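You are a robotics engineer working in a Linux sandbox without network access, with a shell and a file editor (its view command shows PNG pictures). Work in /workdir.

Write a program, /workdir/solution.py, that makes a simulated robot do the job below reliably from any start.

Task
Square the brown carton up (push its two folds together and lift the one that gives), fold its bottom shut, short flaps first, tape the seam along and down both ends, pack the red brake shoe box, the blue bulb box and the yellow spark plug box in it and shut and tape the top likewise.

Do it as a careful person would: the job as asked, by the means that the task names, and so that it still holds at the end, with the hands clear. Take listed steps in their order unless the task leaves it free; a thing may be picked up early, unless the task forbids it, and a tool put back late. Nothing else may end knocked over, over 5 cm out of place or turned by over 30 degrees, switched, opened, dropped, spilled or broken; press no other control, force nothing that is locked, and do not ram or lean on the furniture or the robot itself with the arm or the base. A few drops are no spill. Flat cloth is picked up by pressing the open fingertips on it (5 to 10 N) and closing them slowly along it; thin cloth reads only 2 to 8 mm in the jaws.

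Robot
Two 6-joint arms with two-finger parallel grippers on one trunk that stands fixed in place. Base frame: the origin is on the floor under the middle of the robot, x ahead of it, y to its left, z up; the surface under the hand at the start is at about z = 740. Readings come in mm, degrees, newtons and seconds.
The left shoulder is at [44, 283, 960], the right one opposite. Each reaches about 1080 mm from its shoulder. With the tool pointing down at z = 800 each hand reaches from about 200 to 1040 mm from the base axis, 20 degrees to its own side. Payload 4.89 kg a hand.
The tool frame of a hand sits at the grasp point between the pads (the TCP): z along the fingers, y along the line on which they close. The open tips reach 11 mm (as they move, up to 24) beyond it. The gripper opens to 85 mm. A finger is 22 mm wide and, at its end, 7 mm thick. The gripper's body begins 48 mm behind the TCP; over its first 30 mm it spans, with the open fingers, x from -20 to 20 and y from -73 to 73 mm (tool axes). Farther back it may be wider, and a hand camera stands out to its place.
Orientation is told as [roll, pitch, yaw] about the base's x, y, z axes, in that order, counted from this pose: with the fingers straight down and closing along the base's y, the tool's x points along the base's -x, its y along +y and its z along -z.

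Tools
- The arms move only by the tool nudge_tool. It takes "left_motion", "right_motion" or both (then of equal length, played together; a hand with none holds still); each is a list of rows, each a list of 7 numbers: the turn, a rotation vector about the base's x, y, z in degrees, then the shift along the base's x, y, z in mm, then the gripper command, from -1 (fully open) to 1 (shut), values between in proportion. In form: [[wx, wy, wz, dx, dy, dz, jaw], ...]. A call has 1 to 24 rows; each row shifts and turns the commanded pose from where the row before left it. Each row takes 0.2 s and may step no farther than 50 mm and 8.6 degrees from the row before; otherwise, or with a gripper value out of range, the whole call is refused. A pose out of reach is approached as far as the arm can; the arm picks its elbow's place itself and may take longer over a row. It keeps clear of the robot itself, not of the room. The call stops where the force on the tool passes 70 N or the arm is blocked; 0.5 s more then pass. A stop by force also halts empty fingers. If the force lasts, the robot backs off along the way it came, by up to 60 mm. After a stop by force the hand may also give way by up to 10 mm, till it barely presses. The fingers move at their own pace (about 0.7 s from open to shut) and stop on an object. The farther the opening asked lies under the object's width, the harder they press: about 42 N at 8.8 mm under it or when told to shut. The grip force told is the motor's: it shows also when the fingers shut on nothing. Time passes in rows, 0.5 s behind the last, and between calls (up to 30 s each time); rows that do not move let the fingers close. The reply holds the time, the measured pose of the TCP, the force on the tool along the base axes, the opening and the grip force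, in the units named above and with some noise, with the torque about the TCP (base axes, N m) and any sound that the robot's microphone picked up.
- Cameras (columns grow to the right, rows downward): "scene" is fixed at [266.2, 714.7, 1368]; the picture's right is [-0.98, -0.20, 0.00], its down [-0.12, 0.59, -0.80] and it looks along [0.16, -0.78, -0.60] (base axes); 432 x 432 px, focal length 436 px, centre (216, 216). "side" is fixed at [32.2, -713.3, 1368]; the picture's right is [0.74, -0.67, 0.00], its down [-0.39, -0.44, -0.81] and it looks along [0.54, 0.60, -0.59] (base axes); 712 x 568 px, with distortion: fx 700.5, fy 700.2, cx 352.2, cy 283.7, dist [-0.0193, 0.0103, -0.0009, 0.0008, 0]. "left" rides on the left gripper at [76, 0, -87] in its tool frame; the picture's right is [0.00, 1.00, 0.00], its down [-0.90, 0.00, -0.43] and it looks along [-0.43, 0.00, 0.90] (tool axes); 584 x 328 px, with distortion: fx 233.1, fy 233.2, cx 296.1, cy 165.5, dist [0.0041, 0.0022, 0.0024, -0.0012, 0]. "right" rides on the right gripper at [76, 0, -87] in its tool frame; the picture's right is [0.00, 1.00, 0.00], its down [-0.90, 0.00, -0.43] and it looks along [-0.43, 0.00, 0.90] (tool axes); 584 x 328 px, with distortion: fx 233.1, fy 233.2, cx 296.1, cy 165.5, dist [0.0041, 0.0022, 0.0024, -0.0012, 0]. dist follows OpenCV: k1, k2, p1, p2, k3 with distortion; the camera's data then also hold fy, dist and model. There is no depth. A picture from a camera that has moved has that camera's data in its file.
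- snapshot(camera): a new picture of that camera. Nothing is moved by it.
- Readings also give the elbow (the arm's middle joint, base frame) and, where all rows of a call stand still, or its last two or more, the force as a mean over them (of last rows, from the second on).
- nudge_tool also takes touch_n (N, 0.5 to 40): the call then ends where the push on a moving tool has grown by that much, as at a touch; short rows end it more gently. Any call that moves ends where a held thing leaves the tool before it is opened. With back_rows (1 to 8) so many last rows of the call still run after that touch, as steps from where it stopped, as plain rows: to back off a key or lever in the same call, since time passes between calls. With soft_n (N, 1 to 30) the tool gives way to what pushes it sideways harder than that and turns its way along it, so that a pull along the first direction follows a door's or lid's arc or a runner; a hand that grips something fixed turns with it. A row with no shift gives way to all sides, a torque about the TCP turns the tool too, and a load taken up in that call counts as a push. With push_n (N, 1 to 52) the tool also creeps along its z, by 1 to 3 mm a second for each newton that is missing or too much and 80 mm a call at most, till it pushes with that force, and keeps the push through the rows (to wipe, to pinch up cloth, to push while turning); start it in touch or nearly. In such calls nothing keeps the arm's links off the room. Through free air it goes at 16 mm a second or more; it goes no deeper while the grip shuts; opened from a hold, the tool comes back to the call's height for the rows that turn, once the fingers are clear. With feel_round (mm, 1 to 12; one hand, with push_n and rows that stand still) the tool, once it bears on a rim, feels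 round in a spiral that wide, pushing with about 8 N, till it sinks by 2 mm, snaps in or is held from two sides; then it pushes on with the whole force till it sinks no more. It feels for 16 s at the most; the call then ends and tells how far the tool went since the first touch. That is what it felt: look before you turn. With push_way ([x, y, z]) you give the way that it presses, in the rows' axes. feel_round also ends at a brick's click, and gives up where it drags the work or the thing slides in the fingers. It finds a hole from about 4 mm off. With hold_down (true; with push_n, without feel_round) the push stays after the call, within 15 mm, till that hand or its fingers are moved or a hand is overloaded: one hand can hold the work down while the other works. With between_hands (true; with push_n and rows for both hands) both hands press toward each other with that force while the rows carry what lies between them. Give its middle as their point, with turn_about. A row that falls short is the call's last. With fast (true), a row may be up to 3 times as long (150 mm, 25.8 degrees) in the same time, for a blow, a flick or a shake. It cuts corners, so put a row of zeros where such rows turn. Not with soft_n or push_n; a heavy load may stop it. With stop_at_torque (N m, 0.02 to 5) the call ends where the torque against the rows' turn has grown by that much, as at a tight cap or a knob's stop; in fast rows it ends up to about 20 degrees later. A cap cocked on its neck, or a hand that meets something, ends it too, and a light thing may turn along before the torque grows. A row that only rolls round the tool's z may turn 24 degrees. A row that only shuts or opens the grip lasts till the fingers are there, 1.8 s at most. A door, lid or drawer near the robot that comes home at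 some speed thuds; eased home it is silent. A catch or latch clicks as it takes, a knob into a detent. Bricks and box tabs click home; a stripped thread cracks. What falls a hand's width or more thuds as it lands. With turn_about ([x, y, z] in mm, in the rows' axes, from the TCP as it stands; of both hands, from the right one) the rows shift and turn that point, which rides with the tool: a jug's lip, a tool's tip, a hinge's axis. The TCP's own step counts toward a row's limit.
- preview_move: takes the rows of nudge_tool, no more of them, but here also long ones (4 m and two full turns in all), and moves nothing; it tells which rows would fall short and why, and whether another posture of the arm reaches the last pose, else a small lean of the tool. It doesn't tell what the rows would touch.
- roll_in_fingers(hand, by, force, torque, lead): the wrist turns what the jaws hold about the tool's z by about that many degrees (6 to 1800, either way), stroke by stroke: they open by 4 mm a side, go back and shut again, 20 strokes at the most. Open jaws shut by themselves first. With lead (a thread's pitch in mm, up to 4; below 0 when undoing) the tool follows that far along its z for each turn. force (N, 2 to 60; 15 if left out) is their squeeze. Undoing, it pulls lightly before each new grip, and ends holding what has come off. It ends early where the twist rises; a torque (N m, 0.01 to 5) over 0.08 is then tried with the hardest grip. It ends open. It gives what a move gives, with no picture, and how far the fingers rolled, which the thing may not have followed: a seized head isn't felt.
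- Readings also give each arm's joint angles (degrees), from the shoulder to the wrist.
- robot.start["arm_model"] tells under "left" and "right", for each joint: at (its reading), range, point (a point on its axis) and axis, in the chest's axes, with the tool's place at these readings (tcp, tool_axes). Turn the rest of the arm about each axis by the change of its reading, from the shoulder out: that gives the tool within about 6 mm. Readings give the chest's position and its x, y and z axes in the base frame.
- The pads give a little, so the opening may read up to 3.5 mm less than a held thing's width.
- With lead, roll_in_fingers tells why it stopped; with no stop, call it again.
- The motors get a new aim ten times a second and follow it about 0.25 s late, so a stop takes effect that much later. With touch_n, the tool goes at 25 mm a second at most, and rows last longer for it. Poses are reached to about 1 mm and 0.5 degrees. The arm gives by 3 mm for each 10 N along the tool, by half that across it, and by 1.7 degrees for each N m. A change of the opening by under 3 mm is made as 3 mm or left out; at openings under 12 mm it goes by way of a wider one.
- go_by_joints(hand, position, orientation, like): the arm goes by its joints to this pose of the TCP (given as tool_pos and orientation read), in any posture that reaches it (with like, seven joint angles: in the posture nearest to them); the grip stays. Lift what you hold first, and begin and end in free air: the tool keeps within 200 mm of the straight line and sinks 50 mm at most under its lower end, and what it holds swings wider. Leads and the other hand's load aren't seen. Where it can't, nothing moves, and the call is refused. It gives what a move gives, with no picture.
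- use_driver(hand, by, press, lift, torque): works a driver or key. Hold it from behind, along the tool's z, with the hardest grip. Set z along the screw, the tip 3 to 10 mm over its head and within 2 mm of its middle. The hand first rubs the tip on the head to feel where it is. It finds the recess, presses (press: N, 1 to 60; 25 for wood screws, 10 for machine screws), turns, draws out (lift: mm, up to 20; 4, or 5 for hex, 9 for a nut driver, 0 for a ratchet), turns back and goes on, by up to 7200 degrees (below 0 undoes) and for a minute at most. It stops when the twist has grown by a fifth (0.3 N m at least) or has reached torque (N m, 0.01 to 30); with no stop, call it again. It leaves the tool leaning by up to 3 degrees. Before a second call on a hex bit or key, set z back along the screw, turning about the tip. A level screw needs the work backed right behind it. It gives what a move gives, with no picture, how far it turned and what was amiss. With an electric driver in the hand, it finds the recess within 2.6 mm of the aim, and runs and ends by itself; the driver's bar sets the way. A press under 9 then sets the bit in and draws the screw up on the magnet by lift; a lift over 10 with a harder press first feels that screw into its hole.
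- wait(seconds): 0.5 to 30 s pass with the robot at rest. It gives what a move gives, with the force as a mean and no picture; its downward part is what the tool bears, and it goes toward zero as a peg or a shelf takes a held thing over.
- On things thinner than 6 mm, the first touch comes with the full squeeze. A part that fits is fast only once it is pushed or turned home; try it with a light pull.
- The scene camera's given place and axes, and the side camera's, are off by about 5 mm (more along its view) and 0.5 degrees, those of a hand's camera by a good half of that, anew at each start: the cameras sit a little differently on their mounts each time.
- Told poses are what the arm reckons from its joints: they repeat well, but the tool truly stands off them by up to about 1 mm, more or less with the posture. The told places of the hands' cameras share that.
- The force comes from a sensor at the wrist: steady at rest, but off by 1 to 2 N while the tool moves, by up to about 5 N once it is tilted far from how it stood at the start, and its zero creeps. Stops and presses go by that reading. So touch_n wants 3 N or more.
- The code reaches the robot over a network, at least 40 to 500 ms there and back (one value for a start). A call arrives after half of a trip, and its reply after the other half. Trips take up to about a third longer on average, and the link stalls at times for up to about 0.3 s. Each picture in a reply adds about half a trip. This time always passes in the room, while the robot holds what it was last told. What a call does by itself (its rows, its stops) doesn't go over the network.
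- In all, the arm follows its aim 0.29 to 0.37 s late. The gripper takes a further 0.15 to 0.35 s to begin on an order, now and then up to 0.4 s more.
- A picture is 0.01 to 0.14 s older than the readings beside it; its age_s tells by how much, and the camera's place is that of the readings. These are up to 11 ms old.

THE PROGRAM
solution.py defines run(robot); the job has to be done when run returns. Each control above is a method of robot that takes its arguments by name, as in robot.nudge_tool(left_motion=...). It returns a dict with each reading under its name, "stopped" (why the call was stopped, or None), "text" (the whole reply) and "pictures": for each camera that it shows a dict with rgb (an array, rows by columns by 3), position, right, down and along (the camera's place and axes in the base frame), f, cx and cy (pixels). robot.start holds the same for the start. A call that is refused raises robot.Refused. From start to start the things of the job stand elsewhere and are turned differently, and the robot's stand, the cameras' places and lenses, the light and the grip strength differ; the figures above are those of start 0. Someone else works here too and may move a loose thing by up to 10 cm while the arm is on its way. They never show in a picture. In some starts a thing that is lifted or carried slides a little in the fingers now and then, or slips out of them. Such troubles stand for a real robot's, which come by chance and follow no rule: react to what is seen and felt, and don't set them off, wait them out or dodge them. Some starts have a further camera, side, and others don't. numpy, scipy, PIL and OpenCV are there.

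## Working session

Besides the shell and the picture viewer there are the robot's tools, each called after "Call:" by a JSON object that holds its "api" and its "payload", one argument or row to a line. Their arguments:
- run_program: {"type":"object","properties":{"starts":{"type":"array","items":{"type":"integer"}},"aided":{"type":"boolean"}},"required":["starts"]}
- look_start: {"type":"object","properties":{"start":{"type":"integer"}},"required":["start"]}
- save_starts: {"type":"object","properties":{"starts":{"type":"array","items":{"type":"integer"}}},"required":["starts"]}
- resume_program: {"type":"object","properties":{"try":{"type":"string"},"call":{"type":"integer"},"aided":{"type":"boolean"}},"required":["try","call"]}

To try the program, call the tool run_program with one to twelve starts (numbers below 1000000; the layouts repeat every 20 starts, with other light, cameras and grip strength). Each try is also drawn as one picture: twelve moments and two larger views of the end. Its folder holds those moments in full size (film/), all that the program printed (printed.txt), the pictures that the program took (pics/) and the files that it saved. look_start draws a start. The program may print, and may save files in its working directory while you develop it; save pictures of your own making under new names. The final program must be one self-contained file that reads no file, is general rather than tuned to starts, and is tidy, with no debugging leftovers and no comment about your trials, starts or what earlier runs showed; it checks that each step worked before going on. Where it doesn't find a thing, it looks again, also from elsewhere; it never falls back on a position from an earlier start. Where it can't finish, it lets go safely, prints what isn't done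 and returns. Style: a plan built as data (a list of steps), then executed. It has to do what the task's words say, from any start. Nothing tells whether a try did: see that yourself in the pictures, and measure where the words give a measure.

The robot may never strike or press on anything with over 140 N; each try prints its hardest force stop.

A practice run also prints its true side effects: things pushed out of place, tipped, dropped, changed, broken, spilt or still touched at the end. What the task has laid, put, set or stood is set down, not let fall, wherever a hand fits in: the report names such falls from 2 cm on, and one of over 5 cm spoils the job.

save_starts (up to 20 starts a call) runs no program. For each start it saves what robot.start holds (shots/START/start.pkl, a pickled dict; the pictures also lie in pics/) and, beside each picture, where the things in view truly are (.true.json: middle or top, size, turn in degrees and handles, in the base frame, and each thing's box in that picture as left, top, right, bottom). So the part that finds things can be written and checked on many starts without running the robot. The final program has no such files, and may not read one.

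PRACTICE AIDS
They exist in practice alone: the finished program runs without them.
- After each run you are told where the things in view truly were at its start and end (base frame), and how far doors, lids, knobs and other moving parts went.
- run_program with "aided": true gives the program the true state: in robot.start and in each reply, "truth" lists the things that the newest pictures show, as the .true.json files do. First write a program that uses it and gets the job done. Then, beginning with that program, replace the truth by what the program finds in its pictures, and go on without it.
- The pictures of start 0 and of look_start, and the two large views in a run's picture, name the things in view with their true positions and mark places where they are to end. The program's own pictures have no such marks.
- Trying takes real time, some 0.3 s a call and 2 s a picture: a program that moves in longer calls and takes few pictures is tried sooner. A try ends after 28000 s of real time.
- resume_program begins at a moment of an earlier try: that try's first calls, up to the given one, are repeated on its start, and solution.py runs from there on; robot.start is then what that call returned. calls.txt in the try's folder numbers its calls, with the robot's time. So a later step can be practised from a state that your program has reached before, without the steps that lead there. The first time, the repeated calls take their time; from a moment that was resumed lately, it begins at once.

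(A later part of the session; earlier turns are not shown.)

```bash
cd /workdir; cat dev/job.py
```

```text
# ---------------------------------------------------------------- the job

ROLLER_PUSH, HOLDING_PUSH = 7.0, 24.0
CLEAR_HEIGHT = TABLE + 215
TRIES = 4


def survey_views(hand):
    side, y = (1, 130) if hand == 'left' else (-1, -440)
    return [view(vec(380, y, 1270), (350, y, TABLE), -X),
            view(vec(520, y - side * 40, 1200), (480, y - side * 160, TABLE), side * Y),
            view(vec(440, y - side * 110, 1200), (500, y - side * 40, TABLE), -side * Y),
            view(vec(420, y, 1270), (760, y, TABLE), -X)]


class Job(Arms):
    """The steps of the plan. Each raises Trouble where it did not work out, and may then be tried again."""

    def __init__(self, robot):
        super().__init__(robot)
        self.blocks['shelf'] = Block(pose((890, 0, 1475)), (200, 1000, 100))
        self.mounts, self.tints = {h: np.eye(4) for h in HANDS}, {}
        self.carton, self.gun, self.boxes = Carton(), Gun(), {hue: Box(hue) for hue in BOX_SIZES}
        self.held = {}
        self.turning = self.closing = self.way = None

    def attempt(self, step, *details):
        """Run a step once. Returns what went wrong, or None."""
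        try:
            step(self, *details)
        except (Trouble, self.robot.Refused) as trouble:
            return str(trouble)
        return None

    def do(self, name, step, *details):
        """Run a step till it works, letting go after each failure. False if it never does."""
        for _ in range(TRIES):
            trouble = self.attempt(step, *details)
            if trouble is None:
                return True
            print('Could not %s: %s.' % (name, trouble))
            if all(self.attempt(Job.let_go) for _ in range(2)):
                return False
        return False

    def let_go(self):
        """Ease off whatever the hands press on, lift them clear, and put back what they hold."""
        self.wait()
        self.aim = {h: self.pose(h) for h in HANDS}
        pressing = [h for h in HANDS if np.linalg.norm(self.force(h)) > 12 and h not in self.holding_down]
        if len(pressing) == 2:
            self.run({h: shifted(self.aim[h], -15 * Z) for h in HANDS}, step=3, touch_n=4)
        if pressing:
            self.run({h: shifted(self.aim[h], 22 * unit(self.force(h))) for h in pressing}, step=5)
        for hand in sorted(HANDS, key=lambda h: h not in self.held):
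            thing = self.held.get(hand)
            if thing and not self.holds(thing):
                thing.place = flat_pose(*(self.aim[hand] @ inv(thing.hold))[:2, 3], yaw_of(thing.place))
                self.forget(thing)
            self.lift(hand, max(CLEAR_HEIGHT, TABLE + self.carton.corners()[:, 2].max() + 20))
            if hand in self.held:
                self.put_back(thing)

    def rest(self):
        self.go(REST)

    # ------------------------------------------------------------ looking

    def snapshot(self, hand):
        return {**self.robot.snapshot(camera=hand)['pictures'][hand], 'hidden': self.in_front(hand)}

    def in_front(self, hand):
        """The hand and what it holds hide a part of its camera's picture."""
        parts, thing = hand_parts(self.width(hand)), self.held.get(hand)
        if thing:
            parts += [place(inv(thing.body @ thing.hold), points) for _, points in thing.parts]
        return [place(self.pose(hand), points) for points in parts]

    def look(self, hands):
        return [Picture(self.snapshot(h), self.tints[h], self.mounts[h]) for h in hands]

    def survey(self):
        """Look over the table from several sides, check the cameras against each other, and find the things."""
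        shots = {h: [] for h in HANDS}
        for views in zip(*map(survey_views, HANDS)):
            self.go(dict(zip(HANDS, views)))
            for h in HANDS:
                shots[h].append(self.snapshot(h))
        self.tints = {h: table_colour(np.vstack([shot['rgb'] for shot in shots[h]])) for h in HANDS}
        pictures = [Picture(shot, self.tints[h], self.mounts[h]) for h in HANDS for shot in shots[h]]
        calibrate(pictures, list(self.mounts.values()))
        for thing in (self.carton, self.gun, *self.boxes.values()):
            if not thing.spot(pictures):
                self.search(thing)
            self.blocks[thing.name] = thing
        self.carton.tell_sides(pictures)
        ground = self.blocks['ground'] = Ground(pictures, self.carton, self.gun)
        self.blocks['shelf'] = Block(pose((ground.back - 100, 0, 1475)), (200, 1000, 100))
        leaflet = Thing('leaflet', LEAFLET, 'white', (1e4, 3e5), 0.3, 90)
        if leaflet.spot(pictures):
            self.blocks['leaflet'] = Block(leaflet.place @ LEAFLET_FOOT @ pose((10, 0, 149)), (10, 210, 149))

    def search(self, thing):
        """Look for a thing all over the table with the free hands."""
        for hand in HANDS[::-1] if thing.hand == 'right' else HANDS:
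            if hand in self.held or hand in self.holding_down:
                continue
            pictures = []
            for T in survey_views(hand):
                self.go({hand: T})
                pictures += self.look([hand])
            if thing.spot(pictures, within=np.inf):
                return
        raise Trouble('the %s was not found' % thing.name)

    def close_in(self, thing, hovers, shapes=None):
        """Take hands to their poses over a thing and look at it from there; follow it if it has been moved."""
        for _ in range(4):
            goals, before = hovers(), thing.place
            self.go(goals)
            if not thing.spot(self.look(HANDS if thing is self.carton else goals), shapes=shapes):
                self.search(thing)
            elif np.max(np.divide(apart(before, thing.place), (8, 4))) < 1:
                return
        raise Trouble('the %s does not stay put' % thing.name)

    def over(self, hand, frame, height):
        """A pose for a picture from over a frame, with the hand turned as suits the arm."""
        views = [[view(place(frame, (x, y, height)), frame[:3, 3], heading(a))]
                 for x, y in ((0, 0), (-70, 0), (70, 0), (0, 70), (0, -70)) for a in range(0, 360, 45)]
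        return views[self.easiest(hand, views)][0]

    def clutter(self):
        return {name: block for name, block in self.blocks.items() if block is not self.carton}

    # ------------------------------------------------------------ handling

    def reach(self, goals, newtons=7.0):
        """Go through these poses, expecting to feel less than that force."""
        if not self.run(goals, step=5, touch_n=newtons):
            raise Trouble('something was in the way')

    def squeeze(self, hands, goals, axis):
        """Take two hands toward each other; the force that each of them then feels."""
        self.wait()
        before = [self.force(h) for h in hands]
        self.move(by_hand(hands, goals), step=5)
        return [abs((self.force(h) - f) @ axis) for h, f in zip(hands, before)]

    def holds(self, thing):
        return abs(self.width(thing.hand) - thing.width) < 5 and self.read[thing.hand + '_finger_force'] > 2.5

    def catch(self, thing, grip, lightly):
        """Go down on a thing from just over it, and shut the fingers."""
        self.move({thing.hand: backed(grip, 45)})
        if self.touch(thing.hand, grip, 9, 5) > 6:
            raise Trouble('something was in the way')
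        self.grip(thing.hand, thing.width - 3 if lightly else thing.squeeze)
        if not self.holds(thing):
            self.grip(thing.hand, thing.width + 25)
            raise Trouble('the %s was not caught' % thing.name)

    def take(self, thing):
        hand = thing.hand

        def grip(at):
            return at @ thing.body @ thing.grip

        def hover():
            twins = thing.twins(thing.place)
            thing.place = twins[self.easiest(hand, [[backed(grip(T), 100)] for T in twins])]
            self.jaw[hand] = thing.opening
            return {hand: backed(grip(thing.place), 100)}

        self.close_in(thing, hover)
        # In a light grip it swings to the better hold by its own weight.
        self.catch(thing, grip(thing.place), lightly=apart(thing.grip, thing.best_hold)[1] > 1)
        thing.hold = pose((inv(thing.place @ thing.body) @ self.aim[hand])[:3, 3], thing.best_hold[:3, :3])
        thing.home = thing.place if thing.home is None else thing.home
        self.held[hand], self.load[hand] = self.blocks.pop(thing.name), riding(thing.spheres, thing.hold)
        self.move({hand: thing.way_up()[1:4]}, step=15)
        if self.jaw[hand] != thing.squeeze:
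            self.grip(hand, thing.squeeze)
        self.move({hand: thing.way_up()[4:]}, step=15)
        self.check_hold(thing)

    def check_hold(self, thing):
        if not self.holds(thing):
            raise Trouble('the %s has slipped out of the fingers' % thing.name)
        if thing is self.gun:
            hold = seen_hold(self.look([thing.hand])[0], self.pose(thing.hand))
            error = place(hold @ inv(thing.hold), ROLLER) - ROLLER
            if np.max(np.divide(apart(hold, GUN_HOLD), (45, 35))) < 1 and np.linalg.norm(error / (12, 1, 6)) > 1:
                thing.hold = hold

    def forget(self, thing):
        """The thing is no longer in the hand."""
        self.load[thing.hand], self.blocks[thing.name] = NO_LOAD, self.held.pop(thing.hand)

    def set_down(self, thing, goal, opening):
        """Lower a held thing till it rests, at about this pose of the tool, and open the fingers."""
        self.touch(thing.hand, shifted(goal, -12 * Z), 3.5, 3)
        if not self.holds(thing):
            raise Trouble('the %s has slipped out of the fingers' % thing.name)
        self.forget(thing)
        self.grip(thing.hand, opening)

    def put_back(self, thing):
        """Lay a thing where it was taken from; if it has turned in the fingers, the table turns it back."""
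        hand, thing.place = thing.hand, thing.home
        self.go({hand: thing.way_up()[-1]})
        self.check_hold(thing)
        self.move({hand: [shifted(T, 10 * Z) for T in thing.way_up()[::-1]]}, step=15)
        self.set_down(thing, thing.way_up()[0], thing.opening)
        self.move({hand: backed(self.aim[hand], 100)}, step=20)
        thing.home = None
        thing.spot(self.look([hand]))

    # ------------------------------------------------------------ the carton

    def square(self):
        """Push the two folds together, lift the one that gives, and bend it over till the creases have set."""
        carton, ground = self.carton, self.blocks['ground']
        goal, mirrored = squaring_place(carton.place, ground, self.clutter())
        hands = HANDS[::-1] if mirrored else HANDS
        low, rising = hands

        def hands_at(angles):
            return lifting_hands(carton.place, goal, angles, mirrored)

        def spread(up):
            return by_hand(hands, [shifted(beside_fold(T, ground), up * Z) for T in hands_at([FLAT])[0]])

        self.jaw = {low: 60.0, rising: 50.0}
        self.close_in(carton, lambda: spread(60))
        self.move(spread(35))
        self.reach(spread(0))
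        self.move(by_hand(hands, hands_at([FLAT]) @ pose((OVERLAP + 6) * X)), step=10)
        if min(self.squeeze(hands, hands_at([FLAT]), carton.place[:3, 0])) < 15:
            raise Trouble('the folds were not caught')
        self.move(by_hand(hands, hands_at([*np.arange(6, 61, 2), *np.arange(62, 95, 1.5)])))
        away = shifted(backed(self.aim[low], 60), -25 * goal[:3, 0])
        self.move({low: [away, shifted(away, 200 * Z)]})
        self.move({rising: hands_at(np.arange(95, 138, 2))[:, 1]})
        self.wait(3.5)
        self.move({rising: hands_at(np.arange(134, 100, -4))[:, 1]})
        self.shift(rising, 15 * goal[:3, 0] + 20 * Z, step=5)
        self.shift(rising, 50 * goal[:3, 0] + 60 * Z, step=15)
        self.turning = carton.place = goal @ pose((8, 0, 0), rot(Z, 180 * mirrored))
        carton.reshape(90, 90 if mirrored else -90, carton.folds)
        self.closing = closing_place(self.turning, ground, self.clutter())

    def well_placed(self):
        """Whether the carton stands at its place, or near it with room enough."""
        off = np.max(np.divide(apart(self.carton.place, self.closing), (6, 2.5)))
        tests = closing_tests(self.blocks['ground'], self.clutter())
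        return off < 1 or off < 8 and min(test(self.carton.place[None])[0] for test in tests) > 2

    def stand(self, end):
        """Turn the carton, a quarter at a time, till it stands at its place with this end up."""
        carton = self.carton

        def best_tilt(start, goal, roll, quarter):
            tilts = np.arange(-45, 46, 15) - quarter / 2
            rooms = [carrying_room(start, goal[None], roll, quarter, t, carton.folds, self.clutter())[0] for t in tilts]
            return max(zip(np.minimum(rooms, ENOUGH) - np.abs(tilts + quarter / 2) / 10, tilts))

        for _ in range(6):
            to_go = wrap(ROLL_WITH_END_UP[end] - carton.roll)
            if not to_go and self.well_placed():
                return
            plans = []
            for quarters in ([[-90, -90], [90, 90]] if abs(to_go) > 90 else [[to_go]]):
                for rolls in (quarters, quarters + [0], [0] + quarters, [0] + quarters + [0]):
                    for between in (self.turning, self.closing):
                        stops = [carton.place] + [between] * (len(rolls) - 1) + [self.closing]
                        legs = [(a, b, carton.roll + sum(rolls[:i]), q)
                                for i, (a, b, q) in enumerate(zip(stops, stops[1:], rolls))]
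                        rooms, tilts = zip(*[best_tilt(*leg) for leg in legs])
                        plans.append((min(*rooms, 15) - 3 * len(legs), stops[1], rolls[0], tilts[0]))
            self.carry(*max(plans, key=lambda plan: plan[0])[1:])
        raise Trouble('the carton does not stand at its place')

    def carry(self, goal, quarter, tilt):
        """Clamp the carton by its end walls, roll it by `quarter` on its way to the goal, and set it down."""
        carton = self.carton
        before, after = (middle_height(carton.roll + q, carton.folds) for q in (0, quarter))
        self.jaw = {h: 70.0 for h in HANDS}
        self.close_in(carton, lambda: by_hand(HANDS, carton.place @ clamp_hover(before, tilt)))
        self.move(by_hand(HANDS, carton.place @ clamp_hands(before, tilt, 15)), step=15)
        forces = self.squeeze(HANDS, carton.place @ clamp_hands(before, tilt, -8), carton.place[:3, 0])
        if min(forces) < 10:
            raise Trouble('the carton was not caught')
        self.move(by_hand(HANDS, carrying_hands(carton.place, goal, carton.roll, quarter, tilt, carton.folds,
                                                np.linspace(0, 1, 16))), step=20)
        clamped = min(abs(self.force(h) @ goal[:3, 0]) for h in HANDS) > 10
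        shapes = [(90, wrap(carton.roll + q), carton.folds) for q in ([quarter] if clamped else [quarter, 0])]
        carton.place = goal
        carton.reshape(*shapes[0])
        self.move(by_hand(HANDS, [goal @ clamp_hands(after, tilt + quarter, g) for g in (-8, 5)]), step=4)
        self.move(by_hand(HANDS, goal @ clamp_hover(after, tilt + quarter)), step=20)
        if not carton.spot(self.look(HANDS), shapes=shapes):
            raise Trouble('the carton is not where it was set down')

    def fold(self, end, kind):
        """Fold two facing flaps in, and hold them till their creases have set."""
        carton, rest = self.carton, RESTS_AT[end, kind]
        self.stand(end)
        hands = folding_hands(carton.place, end, kind, self.clutter())
        first, second = hands

        def hands_at(angles, gap_mm=0.0, up=0.0, which=HANDS):
            poses = by_hand(hands, [carton.rim(end) @ pose(up * Z) @ flap_hands(kind, a, gap_mm) for a in angles])
            return {h: poses[h] for h in which}

        def push(which, start, stop):
            if not start:
                self.move(hands_at([0], 20, 30, which))
                self.reach(hands_at([0], 20, 0, which))
            self.reach(hands_at(np.linspace(start, stop, 12), which=which), 25)

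        self.jaw = {h: 50.0 for h in HANDS}
        self.close_in(carton, lambda: {h: T[0] for h, T in hands_at([0], 20, 60).items()})
        if (end, kind) == (TOP, LONG_FLAPS):
            # The short flaps stand proud here, and a long flap would jam against their edges.
            self.jaw[second] = WIDE
            self.move({second: [carton.rim(end) @ keeping_hand(up) for up in (125, 50)]}, step=25)
            self.reach({second: carton.rim(end) @ keeping_hand(-10)}, 12)
            push([first], 0, COVERING)
            self.move({second: carton.rim(end) @ keeping_hand(125)}, step=25)
            self.jaw[second] = 50.0
            self.move(hands_at([0], 20, 60, [second]))
            push([second], 0, COVERING)
            push(hands, COVERING, PUSHED_TO[end, kind])
        else:
            push(hands, 0, PUSHED_TO[end, kind])
        self.wait(5)
        self.move(hands_at(np.linspace(PUSHED_TO[end, kind], rest - 30, 9)), step=20)
        self.move(hands_at([rest - 30], 10, 80))
        carton.reshape(*carton.folded((end, kind), rest))
        shapes = [carton.shape] + [carton.folded((end, kind, side), 0) for side in (0, 1)]
        if not carton.spot(self.look(HANDS), shapes=shapes) or carton.folds[end, kind].min() < rest:
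            raise Trouble('a flap is not folded in')

    # ------------------------------------------------------------ the tape

    def recover_gun(self):
        """After a fall, see to it that the gun lies on its plate again, about where it was taken from."""
        gun = self.gun
        for _ in range(4):
            self.close_in(gun, lambda: {'right': self.over('right', gun.place @ pose(70 * X), 330)})
            if gun.posture == ON_PLATE and np.max(np.divide(apart(gun.place, gun.home), (90, 25))) < 1:
                return
            self.fetch_gun()
        raise Trouble('the gun does not lie as it should')

    def fetch_gun(self):
        """Bring the gun home hanging in a light grip, in which it swings as it is drawn up and laid down."""
        gun = self.gun
        ways = np.array([gun.fetching(*choice) for choice in ((0, 0), (25, 0), (0, 180))])
        tall = {name: block for name, block in self.blocks.items() if name in ('carton', 'leaflet', 'shelf')}
        room = least_room({'right': (ways[:, :, None], hand_spheres(gun.width))}, tall).min(1)
        grip, hanging, *laying = ways[np.argmax(np.minimum(room, 20))]
        self.jaw['right'] = gun.width + 30
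        self.go({'right': backed(grip, 110)})
        self.catch(gun, grip, lightly=True)
        try:
            del self.blocks[gun.name]
            self.move({'right': [shifted(grip, 120 * Z), hanging]}, step=15)
            self.load['right'] = HANGING_SPHERES
            self.go({'right': shifted(laying[0], 90 * Z)})
            self.move({'right': shifted(laying[0], 45 * Z)}, step=15)
            self.touch('right', shifted(laying[0], -20 * Z), 3.5, 3)
            self.move({'right': laying}, step=12)
        finally:
            self.load['right'], self.blocks[gun.name], gun.place = NO_LOAD, gun, gun.home
        self.grip('right', gun.width + 14)
        self.move({'right': backed(self.aim['right'], 110)}, step=15)
        gun.reshape(ON_PLATE)

    def hold_flaps(self, rim, hold, angles):
        """Press both long flaps shut, and the carton on the table, with two fingertips of the left hand."""
        for angle in angles:
            T, self.jaw['left'] = holding_hand(*hold, angle)
            self.move({'left': rim @ T}, step=10)
        self.hold_down('left', HOLDING_PUSH)
        if apart(self.aim['left'], rim @ T)[0] > 12:
            raise Trouble('the flaps are not under the fingers')

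    def roll(self, rim, start, stop, way, lean):
        """Press the roller on and roll it along with an even push; yields each place that it gets to."""
        def roller(point, depth):
            return rim @ gun_at(*(point + depth * vec(*way)), lean) @ self.gun.hold

        def lacking():
            return ROLLER_PUSH + (self.force('right') - unloaded) @ rim[:3, :3] @ vec(way[0], 0, way[1])

        self.move({'right': roller(start, -16)}, step=20)
        self.wait()
        unloaded, opening, self.sounds = self.force('right'), self.width('right'), ''
        depth = 24 - self.touch('right', roller(start, 24), 3.5, 3)
        if depth > 22:
            raise Trouble('the roller did not meet the carton')
        self.move({'right': roller(start, depth)})
        give = 1.0 if way[0] else 0.33
        for _ in range(6):
            if abs(lacking()) > 1.2 and self.width('right') < opening + 0.5:
                depth += give * np.clip(lacking(), -4, 4)
                self.move({'right': roller(start, depth)})
        for point in np.linspace(start, stop, int(np.linalg.norm(np.subtract(stop, start)) / 20) + 2)[1:]:
            self.move({'right': roller(point, depth)}, step=6)
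            depth += np.clip(lacking() / 7, -1.5, 1.5)
            if np.linalg.norm(point - start) > 45 + 45 * self.sounds.count('rip'):
                self.move({'right': roller(point, -14)}, step=6)
                raise Trouble('no tape is heard coming off the roll')
            yield point + depth * vec(*way)

    def tape(self, end):
        """Lay one strip up the first end, along the seam and down the second end."""
        carton, gun = self.carton, self.gun

        def guide(stops):
            self.move({'right': [rim @ gun_at(*stop) @ gun.hold for stop in stops]}, step=15, turn=5)
            self.check_hold(gun)

        self.stand(end)
        if gun.home is not None:
            self.recover_gun()
        sprung, shut = carton.maybe = carton.folded((end, LONG_FLAPS), RESTS_AT[end, LONG_FLAPS]), carton.folded(end, 90)
        self.jaw['left'] = WIDE
        self.close_in(carton, lambda: {'left': carton.rim(end) @ shifted(holding_hand(*FIRST_HOLD, 45)[0], 60 * Z)})
        self.hold_flaps(carton.rim(end), FIRST_HOLD, (45, 55, 64, 73, 82, 91))
        self.close_in(carton, lambda: {'right': self.over('right', carton.rim(end), 280)}, [shut])
        carton.reshape(*sprung)
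        rim = carton.rim(end)
        self.take(gun)
        self.travel('right', rim @ gun_at(*GUN_ARRIVES) @ gun.hold)
        self.check_hold(gun)
        if apart(gun.hold, GUN_HOLD)[1] > 8:
            raise Trouble('the gun has turned in the fingers')
        list(self.roll(rim, *FIRST_END))
        guide(ROUND_FIRST_EDGE)
        seam = self.roll(rim, *SEAM)
        next(along for along, _ in seam if along > FIRST_HOLD_UNTIL - 5)
        carton.reshape(*shut)
        self.shift('left', 25 * Z, step=10)
        self.move({'left': shifted(backed(self.aim['left'], 120), -60 * rim[:3, 1])})
        next(along for along, _ in seam if along > SECOND_HOLD_FROM - 5)
        T, self.jaw['left'] = holding_hand(*SECOND_HOLD)
        self.travel('left', rim @ shifted(T, 50 * Z))
        self.hold_flaps(rim, SECOND_HOLD, [90])
        rim = shifted(rim, (list(seam)[-1][1] - ON_SEAM) * Z)
        guide(ROUND_SECOND_EDGE)
        list(self.roll(rim, *SECOND_END))
        guide(GUN_LEAVES)
        self.shift('left', 60 * Z, step=15)
        self.put_back(gun)
        self.check_tape(end)

    def check_tape(self, end):
        """Look at the seam from over both ends."""
        carton = self.carton
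        hands = folding_hands(carton.place, end, SHORT_FLAPS, self.clutter())
        self.jaw = {h: WIDE for h in HANDS}
        self.go(by_hand(hands, carton.rim(end) @ pose(60 * Z) @ flap_hands(SHORT_FLAPS, 0, 20)))
        pictures = self.look(HANDS)
        if not carton.spot(pictures, shapes=[carton.shape]) or min(carton.tape_seen(end, pictures)) < 0.7:
            raise Trouble('the tape does not cover the seam and both ends')
        carton.maybe = []

    # ------------------------------------------------------------ the boxes

    def pack(self, hue):
        box, carton = self.boxes[hue], self.carton

        def hands():
            return carton.place @ packing_hands(hue, box.size, self.way)

        def inside():
            return carton.distance(box.place[:3, 3] + 30 * Z) < -15

        def seen_inside():
            self.go({'left': hands()[0]})
            return box.spot(self.look(['left']), 100, [(2 * CARD, side) for side in (False, True)]) and inside()

        if self.way is None:
            self.way = max(range(4), key=lambda way: packing_room(carton.place[None], way, self.clutter()))
        if not (inside() and seen_inside()):
            self.take(box)
            self.close_in(carton, lambda: {'left': hands()[0]})
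            self.check_hold(box)
            above, between_flaps, over, down = hands()
            self.reach({'left': [between_flaps, over, shifted(down, 16 * Z)]}, 10)
            self.set_down(box, down, box.width + 8)
            self.move({'left': [over, between_flaps, above]}, step=20)
            body = carton.place @ packed_pose(hue, box.size, self.way)
            box.place = flat_pose(*body[:2, 3], yaw_of(body))
            if not seen_inside():
                raise Trouble('the %s is not in the carton' % box.name)
        del self.blocks[box.name]


PLAN = [('look over the table', Job.survey),
        ('square the carton up', Job.square),
        ('stand it bottom up', Job.stand, BOTTOM),
        ('fold the short bottom flaps', Job.fold, BOTTOM, SHORT_FLAPS),
        ('fold the long bottom flaps', Job.fold, BOTTOM, LONG_FLAPS),
        ('tape the bottom', Job.tape, BOTTOM),
        ('stand it upright', Job.stand, TOP),
        ('pack the red brake shoe box', Job.pack, 'red'),
        ('pack the blue bulb box', Job.pack, 'blue'),
        ('pack the yellow spark plug box', Job.pack, 'yellow'),
        ('fold the short top flaps', Job.fold, TOP, SHORT_FLAPS),
        ('fold the long top flaps', Job.fold, TOP, LONG_FLAPS),
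        ('tape the top', Job.tape, TOP),
        ('take the hands away', Job.rest)]


def run(robot):
    job = Job(robot)
    for number, entry in enumerate(PLAN):
        if not job.do(*entry):
            print('Not done: %s.' % '; '.join(name for name, *_ in PLAN[number:-1]))
            job.attempt(Job.rest)
            return
    print('The carton is packed, shut and taped.')
```

```bash
cd /workdir; cat dev/core.py dev/motion.py
```

```text
import itertools

import cv2
import numpy as np
from scipy import ndimage, optimize, stats
from scipy.spatial.transform import Rotation

X, Y, Z = np.eye(3)
HANDS = ('left', 'right')
OTHER = {'left': 'right', 'right': 'left'}
TABLE = 740.0


# ---------------------------------------------------------------- geometry

def vec(*v):
    return np.array(v, float)


def unit(v):
    v = np.asarray(v, float)
    return v / np.linalg.norm(v, axis=-1, keepdims=True)


def sind(a):
    return np.sin(np.radians(a))


def cosd(a):
    return np.cos(np.radians(a))


def wrap(a, mid=0.0, period=360.0):
    return (a - mid + period / 2) % period - period / 2 + mid


def heading(a):
    return vec(cosd(a), sind(a), 0)


def cross(a, b):
    return a[..., [1, 2, 0]] * b[..., [2, 0, 1]] - a[..., [2, 0, 1]] * b[..., [1, 2, 0]]


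def rot(axis, degrees):
    x, y, z = unit(axis)
    K = np.array([[0, -z, y], [z, 0, -x], [-y, x, 0]])
    return np.eye(3) + sind(degrees) * K + (1 - cosd(degrees)) * K @ K


def pose(p=(0, 0, 0), R=np.eye(3)):
    T = np.eye(4)
    T[:3, :3], T[:3, 3] = R, p
    return T


def flat_pose(x, y, yaw, z=TABLE):
    """A level pose, or an array of them."""
    T = np.tile(np.eye(4), np.shape(yaw) + (1, 1))
    T[..., 0, 0] = T[..., 1, 1] = cosd(yaw)
    T[..., 1, 0], T[..., 0, 1] = sind(yaw), -sind(yaw)
    T[..., 0, 3], T[..., 1, 3], T[..., 2, 3] = x, y, z
    return T


def aim(p, z, x):
    """The pose at p with its z along z and its x as near as can be to x."""
    z = unit(z)
    x = unit(x - z * (x @ z))
    return pose(p, np.column_stack([x, cross(z, x), z]))


def shifted(T, d):
    return pose(T[:3, 3] + d, T[:3, :3])


def place(T, points):
    """Points given in the frame T (or in each of an array of frames), in the outer frame."""
    points = np.asarray(points, float)
    return points @ np.swapaxes(T[..., :3, :3], -1, -2) + (T[..., None, :3, 3] if T.ndim > 2 else T[:3, 3])


def inv(T):
    return np.linalg.inv(T)


def turn_between(A, B):
    return Rotation.from_matrix(B[:3, :3] @ A[:3, :3].T).as_rotvec(degrees=True)


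def blend(A, B, t):
    R = Rotation.from_rotvec(turn_between(A, B) * t, degrees=True).as_matrix()
    return pose(A[:3, 3] + (B[:3, 3] - A[:3, 3]) * t, R @ A[:3, :3])


def apart(A, B):
    """Distance in mm and angle in degrees between two poses."""
    return np.linalg.norm(A[:3, 3] - B[:3, 3]), np.linalg.norm(turn_between(A, B))


def yaw_of(T):
    return np.degrees(np.arctan2(T[..., 1, 0], T[..., 0, 0]))


def slide(A, B, t):
    """The level pose a fraction t of the way from A to B, which may be arrays of poses."""
    x, y = np.moveaxis((A + t * (B - A))[..., :2, 3], -1, 0)
    return flat_pose(x, y, yaw_of(A) + t * wrap(yaw_of(B) - yaw_of(A)))


# ---------------------------------------------------------------- the arms

SHOULDER = vec(60, -420, 960)
UPPER_ARM, FOREARM, SIDE_STEP, WRIST, HAND = 425.0, 392.0, 134.0, 100.0, 242.0
JOINT_RANGE = np.array([[-160, 160], [-88, 105], [14, 161], [-60, 266], [16, 150], [-170, 170]], float)
MIRROR = np.diag([1.0, -1.0, 1.0, 1.0])


def joints_for(hand, T):
    """Joint angles (elbow up) for an array of tool poses; nan where out of reach."""
    T = MIRROR @ T @ MIRROR if hand == 'left' else np.asarray(T)
    x, z = T[..., :3, 0], T[..., :3, 2]
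    w = T[..., :3, 3] - HAND * z - SHOULDER
    with np.errstate(invalid='ignore', divide='ignore'):
        q1 = np.arctan2(w[..., 1], w[..., 0]) - np.arcsin(SIDE_STEP / np.hypot(w[..., 0], w[..., 1]))
        out = np.stack([np.cos(q1), np.sin(q1), 0 * q1], -1)
        side = cross(Z, out)
        q5 = np.arccos((z * side).sum(-1))
        d = unit(cross(z, side))
        far, high = ((w - WRIST * d) * out).sum(-1), (w - WRIST * d)[..., 2]
        q3 = np.arccos((far ** 2 + high ** 2 - UPPER_ARM ** 2 - FOREARM ** 2) / (2 * UPPER_ARM * FOREARM))
        q2 = np.arctan2(far, high) - np.arctan2(FOREARM * np.sin(q3), UPPER_ARM + FOREARM * np.cos(q3))
        q4 = q2 + q3 + np.arctan2(d[..., 2], (d * out).sum(-1))
        q6 = np.arctan2((cross(x, d) * z).sum(-1), -(d * x).sum(-1))
    return wrap(np.degrees(np.stack([q1, q2, q3, q4, q5, q6], -1)), JOINT_RANGE.mean(1))


def skeleton(hand, q):
    """The tool poses and the link spheres (centres, radii) for an array of joint angles."""
    q1, q2, q3, q4, q5, q6 = np.radians(q).T[:, :, None]
    out = np.cos(q1) * X + np.sin(q1) * Y
    side = cross(Z, out)
    elbow = SHOULDER + UPPER_ARM * (np.sin(q2) * out + np.cos(q2) * Z)
    wrist = elbow + FOREARM * (np.sin(q2 + q3) * out + np.cos(q2 + q3) * Z)
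    d = np.cos(q2 + q3 - q4) * out - np.sin(q2 + q3 - q4) * Z
    z = np.cos(q5) * side + np.sin(q5) * cross(side, d)
    x = -np.cos(q6) * d - np.sin(q6) * cross(z, d)
    knee = wrist + SIDE_STEP * side
    hub = knee + WRIST * d
    T = np.tile(np.eye(4), (len(q), 1, 1))
    T[:, :3] = np.stack([x, cross(z, x), z, hub + HAND * z], -1)
    foot = SHOULDER + 0 * out
    links = [(foot - 100 * Z, foot + 20 * Z, 66, 2), (foot + 138 * side, elbow + 138 * side, 62, 7),
             (elbow + 175 * side + (foot - elbow) / 28, elbow, 72, 1),
             (elbow + 70 * side, elbow + 20 * side, 60, 2), (elbow + 7 * side, wrist + 7 * side, 46, 8),
             (wrist - 8 * side, knee, 43, 4), (knee - 18 * d, hub, 43, 3), (hub - 16 * z, hub + 135 * z, 43, 5)]
    centres = np.stack([a + (b - a) * t for a, b, _, n in links for t in np.linspace(0, 1, n)], 1)
    radii = np.concatenate([[r] * n for _, _, r, n in links])
    if hand == 'left':
        return MIRROR @ T @ MIRROR, centres * vec(1, -1, 1), radii
    return T, centres, radii


def tip_length(width):
    """How far the fingertips reach beyond the TCP at an opening."""
    return np.sqrt(56.8 ** 2 - (width / 2 - 5.44) ** 2) - 32.2


def hand_spheres(width):
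    """Rows of x, y, z, radius in the tool frame: palm, camera, cable box, knuckles and fingers."""
    tip = tip_length(width)
    side = [(24, -82, 22), (45 + width / 9, -74, 20), (width / 2 + 17, tip - 52, 18),
            (width / 2 + 5, tip - 28, 11), (width / 2 + 4, tip - 9, 9)]
    return np.array([(0, 0, -68, 22), (86, 0, -98, 20), (54, 0, -114, 15), (-42, 0, -101, 25)]
                    + [(0, s * y, z, r) for y, z, r in side for s in (-1, 1)], float)


class Block:
    """A box-shaped obstacle: the pose of its middle and its half sizes."""

    def __init__(self, T, half):
        self.T, self.half = T, np.asarray(half, float)

    def distance(self, points):
        d = np.abs((points - self.T[:3, 3]) @ self.T[:3, :3]) - self.half
        return np.linalg.norm(np.maximum(d, 0), axis=-1) + np.minimum(d.max(-1), 0)


TRUNK = {'plate': Block(pose((25, 0, 700)), (140, 572, 97)),
         'mast': Block(pose((-87, 0, 1150)), (32, 32, 360)),
         'head': Block(pose((-40, 0, 1520)), (60, 125, 60))}


def arm_spheres(hand, q, extra):
    """Link spheres followed by the spheres `extra`, which ride on the tool."""
    T, centres, radii = skeleton(hand, q)
    return np.concatenate([centres, place(T, extra[:, :3])], 1), np.concatenate([radii, extra[:, 3]])


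def gap(a, b):
    """The least gap between two sets of spheres, for each moment."""
    squares = (a[0] ** 2).sum(-1)[:, :, None] + (b[0] ** 2).sum(-1)[:, None] - 2 * a[0] @ b[0].transpose(0, 2, 1)
    return (np.sqrt(np.abs(squares)) - a[1][:, None] - b[1]).min((1, 2))


def clearances(hand, q, extra, blocks):
    """For each row of joint angles, the room in mm to each block, to the arm itself and to the joints' stops."""
    centres, radii = arm_spheres(hand, q, extra)
    room = {name: (b.distance(centres[:, 3:]) - radii[3:]).min(1) for name, b in {**TRUNK, **blocks}.items()}

    def part(first, last=None):
        return centres[:, first:last], radii[first:last]

    room['itself'] = np.minimum(gap(part(0, 8), part(20)), gap(part(10, 20), part(30))) + 12
    room['upper arm'] = gap(part(0, 8), part(30, 46)) - 22
    room['joints'] = 8 * np.minimum(q - JOINT_RANGE[:, 0], JOINT_RANGE[:, 1] - q).min(1)
    room['reach'] = (UPPER_ARM + FOREARM) * (cosd(JOINT_RANGE[2, 0] / 2) - cosd(q[:, 2] / 2))
    return {name: np.nan_to_num(r, nan=-999.0) for name, r in room.items()}


def least_room(tasks, blocks):
    """`tasks` gives for one hand or both an array of poses [choice, moment] and the spheres that ride on the
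    tool. Returns the least clearance of each choice; the joints have to get from each moment to the next."""
    rooms, bodies = [], []
    for hand, (poses, extra) in tasks.items():
        q = np.unwrap(joints_for(hand, poses), period=360, axis=-2).reshape(-1, 6)
        rooms += clearances(hand, q, extra, blocks).values()
        bodies.append(arm_spheres(hand, q, extra))
    if len(bodies) == 2:
        rooms.append(np.nan_to_num(gap(*bodies), nan=-999.0))
    return np.min(rooms, 0).reshape(poses.shape[:-2]).min(-1)


# ---------------------------------------------------------------- moving

class Trouble(Exception):
    """A step did not work out."""


JOINT_SWEEP = vec(1.6, 1.6, 1.2, 0.8, 0.8, 0.5)
DOWN = np.diag([-1.0, 1.0, -1.0])
SHUT, WIDE, FINGER = 0.0, 85.0, 22.0
NO_LOAD = np.zeros((0, 4))
REST = {'left': pose((400, 330, 1150), DOWN), 'right': pose((400, -520, 1150), DOWN)}


class Arms:
    """The two arms: their commanded poses, their readings, and moves that keep clear of the known things."""

    def __init__(self, robot):
        self.robot, self.read = robot, dict(robot.start)
        self.aim = {h: self.pose(h) for h in HANDS}
        self.jaw = {h: SHUT if self.read[h + '_finger_force'] > 10 else min(self.width(h), WIDE) for h in HANDS}
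        self.load = {h: NO_LOAD for h in HANDS}
        self.blocks = {'table': Block(pose((700, 0, TABLE - 100)), (540, 1200, 100))}
        self.random = np.random.default_rng(0)
        self.sounds, self.holding_down = '', set()

    def note(self, reply):
        self.read.update(reply)
        self.sounds += str(reply.get('heard') or '')

    def pose(self, hand):
        R = Rotation.from_euler('xyz', self.read[hand + '_orientation'], degrees=True).as_matrix()
        return pose(self.read[hand + '_tool_pos'], R @ DOWN)

    def force(self, hand):
        return np.array(self.read[hand + '_wrist_force'], float)

    def width(self, hand):
        return self.read[hand + '_grip_width']

    def wait(self, seconds=0.5):
        self.note(self.robot.wait(seconds=seconds))

    def run(self, paths, step=45.0, turn=8.0, **options):
        """Play the hands' lists of poses together. False if the robot stopped early."""
        paths = {h: [p] if np.ndim(p) == 2 else list(p) for h, p in paths.items()}
        at, moments = {h: self.aim[h] for h in paths}, []
        self.holding_down -= set(paths)
        for goals in zip(*paths.values()):
            goals = dict(zip(paths, goals))
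            n = int(max(np.ceil(np.max(np.divide(apart(at[h], goals[h]), (step, turn))) - 1e-6) for h in paths))
            n = max(n, 1)
            moments += [{h: blend(at[h], goals[h], (i + 1) / n) for h in paths} for i in range(n)]
            at = goals
        while moments:
            rows = {h: [] for h in paths}
            for moment in moments[:24]:
                for h, T in moment.items():
                    row = [*turn_between(self.aim[h], T), *(T - self.aim[h])[:3, 3], 1 - 2 * self.jaw[h] / WIDE]
                    rows[h].append([float(x) for x in row])
                    self.aim[h] = T
            self.note(self.robot.nudge_tool(**{h + '_motion': r for h, r in rows.items()}, **options))
            if 'out of reach' in self.read['text']:
                self.read['stopped'] = self.read['stopped'] or 'a pose was out of reach'
            stopped = self.read['stopped']
            if not stopped:
                moments = moments[24:]
                continue
            self.aim = {h: self.pose(h) for h in HANDS}
            if 'held thing' not in stopped or any(len(self.load[h]) for h in paths):
                return False
            # Empty fingers have merely parted from what they were pushing: go on from here.
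            done = np.argmin([sum(sum(apart(self.aim[h], m[h])) for h in paths) for m in moments[:24]])
            return self.run({h: [m[h] for m in moments[done:]] for h in paths}, step, turn, **options)
        return True

    def move(self, paths, **options):
        if not self.run(paths, **options):
            raise Trouble('a move was stopped: ' + self.read['stopped'])

    def shift(self, hand, d, **options):
        self.move({hand: shifted(self.aim[hand], d)}, **options)

    def touch(self, hand, goal, newtons=4.0, step=4.0):
        """Go toward a pose till something is felt. Returns the distance that was left to go."""
        self.run({hand: goal}, step=step, touch_n=newtons)
        return apart(self.aim[hand], goal)[0]

    def hold_down(self, hand, newtons):
        """Press straight down, and keep pressing till the hand is moved again."""
        self.move({hand: [self.aim[hand]] * 8}, push_n=newtons, push_way=[0, 0, -1], hold_down=True)
        self.aim[hand] = self.pose(hand)
        self.holding_down.add(hand)

    def grip(self, hand, width):
        self.jaw[hand] = width
        self.move({hand: self.aim[hand]})

    def spheres(self, hand):
        return np.vstack([hand_spheres(min(max(self.jaw[hand], self.width(hand)), WIDE)), self.load[hand]])

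    def between_arms(self, hand, q):
        """The gap between one arm at these joint angles and the other where it is."""
        other = OTHER[hand]
        still = arm_spheres(other, joints_for(other, self.aim[other][None]), self.spheres(other))
        return np.nan_to_num(gap(arm_spheres(hand, q, self.spheres(hand)), still), nan=999.0)

    def room(self, hand, q):
        return np.array([*clearances(hand, q, self.spheres(hand), self.blocks).values(), self.between_arms(hand, q)])

    def easiest(self, hand, choices):
        """The index of the list of poses with room enough whose first is the least way off."""
        choices = np.array(choices)
        room = least_room({hand: (choices, self.spheres(hand))}, self.blocks)
        if OTHER[hand] in self.holding_down:
            room = np.minimum(room, self.between_arms(hand, joints_for(hand, choices[:, 0])) - 12)
        way = np.abs(joints_for(hand, choices[:, 0]) - joints_for(hand, self.aim[hand][None])) @ JOINT_SWEEP
        if room.max() < 0:
            raise Trouble('the %s hand cannot get there' % hand)
        return int(np.nanargmax(10 * np.minimum(room, 40) - way))

    def lift(self, hand, height):
        """Lift a hand till all of it is above a height, or as far as its arm has room."""
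        spheres = self.spheres(hand)
        lacking = height - (place(self.aim[hand], spheres[:, :3])[:, 2] - spheres[:, 3]).min()
        poses = np.array([shifted(self.aim[hand], up * Z) for up in np.linspace(0, max(lacking, 0), 20)])
        q = joints_for(hand, poses)
        room = np.array([*clearances(hand, q, spheres, {'shelf': self.blocks['shelf']}).values(),
                         self.between_arms(hand, q)])
        free = np.cumprod((room >= np.minimum(room[:, :1] - 2, 10)).all(0)).sum()
        self.touch(hand, poses[free - 1], 20, 5)

    def go(self, goals):
        """Take the hands to their poses one after the other; an arm that is in the way goes to rest first."""
        def free(hand):
            return self.between_arms(hand, joints_for(hand, goals[hand][None]))[0]

        for hand in sorted(goals, key=free, reverse=True):
            if free(hand) < 12 and OTHER[hand] not in self.holding_down:
                self.travel(OTHER[hand], REST[OTHER[hand]])
            self.travel(hand, goals[hand])

    def travel(self, hand, goal):
        """Take a hand to a pose along a way that keeps clear of everything known."""
        ends = joints_for(hand, np.array([self.aim[hand], goal]))
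        if not (np.abs(ends[1] - JOINT_RANGE.mean(1)) <= np.ptp(JOINT_RANGE, axis=1) / 2).all():
            raise Trouble('a pose is out of reach of the %s hand' % hand)
        at_ends = self.room(hand, ends) - 4

        def line(a, b, fine):
            return np.linspace(a, b, int(np.abs((b - a) * JOINT_SWEEP).max() / fine) + 2)

        def free(a, b):
            q = line(a, b, 3.0)
            away = np.abs(q[:, None] - ends).max(-1).T
            need = np.minimum(margin, (at_ends[:, :, None] + margin / 38 * away).min(1))
            return (self.room(hand, q) >= need).all()

        for margin in (30, 14, 6):
            way = self.find_way(hand, ends, free)
            if way:
                break
        else:
            raise Trouble('no free way for the %s hand' % hand)
        for a, b in zip(way, way[1:]):
            self.move({hand: self.thin(skeleton(hand, line(a, b, 1.0))[0]) + [goal] * 2 * (b is way[-1])})
        # Rows are steps from a commanded pose, so what the arm stands off in free air is taken out here.
        if np.max(np.divide(apart(self.pose(hand), goal), (1.0, 0.4))) > 1:
            self.aim[hand] = self.pose(hand)
            self.move({hand: [goal] * 2})

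    def find_way(self, hand, ends, free):
        """Corners of a free way in joint space: straight, over the top, or by two growing trees."""
        start, goal = ends
        lifted = [joints_for(hand, np.array([shifted(T, up * Z) for T in skeleton(hand, ends)[0]]))
                  for up in (70, 150, 250)]
        ways = [[start, goal]] + [[start, *q[part], goal] for q in lifted if not np.isnan(q).any()
                                  for part in ([0], [1], [0, 1])]
        for way in ways:
            if all(free(a, b) for a, b in zip(way, way[1:])):
                return way
        trees = [[[start]], [[goal]]]
        for i in range(900):
            grown, other = trees[i % 2], trees[1 - i % 2]
            target = start + (goal - start) * self.random.random() + self.random.normal(0, 20 + i / 40, 6)
            branch = min(grown, key=lambda b: np.linalg.norm(b[-1] - target))
            tip = branch[-1] + (target - branch[-1]) * min(1, 25 / np.linalg.norm(target - branch[-1]))
            if not free(branch[-1], tip):
                continue
            grown.append(branch + [tip])
            nearest = min(other, key=lambda b: np.linalg.norm(b[-1] - tip))
            if free(nearest[-1], tip):
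                way = (grown[-1] + nearest[::-1])[::-1 if i % 2 else 1]
                short = [0]
                while short[-1] < len(way) - 1:
                    k = short[-1]
                    short.append(next(j for j in range(len(way) - 1, k, -1) if j == k + 1 or free(way[k], way[j])))
                return [way[k] for k in short]
        return None

    @staticmethod
    def thin(poses):
        """As few of these closely spaced poses as one row each allows."""
        kept = [poses[0]]
        for T, following in zip(poses[1:], poses[2:]):
            distance, angle = apart(kept[-1], following)
            if distance > 44 or angle > 7.9:
                kept.append(T)
        return kept[1:] + [poses[-1]]
```

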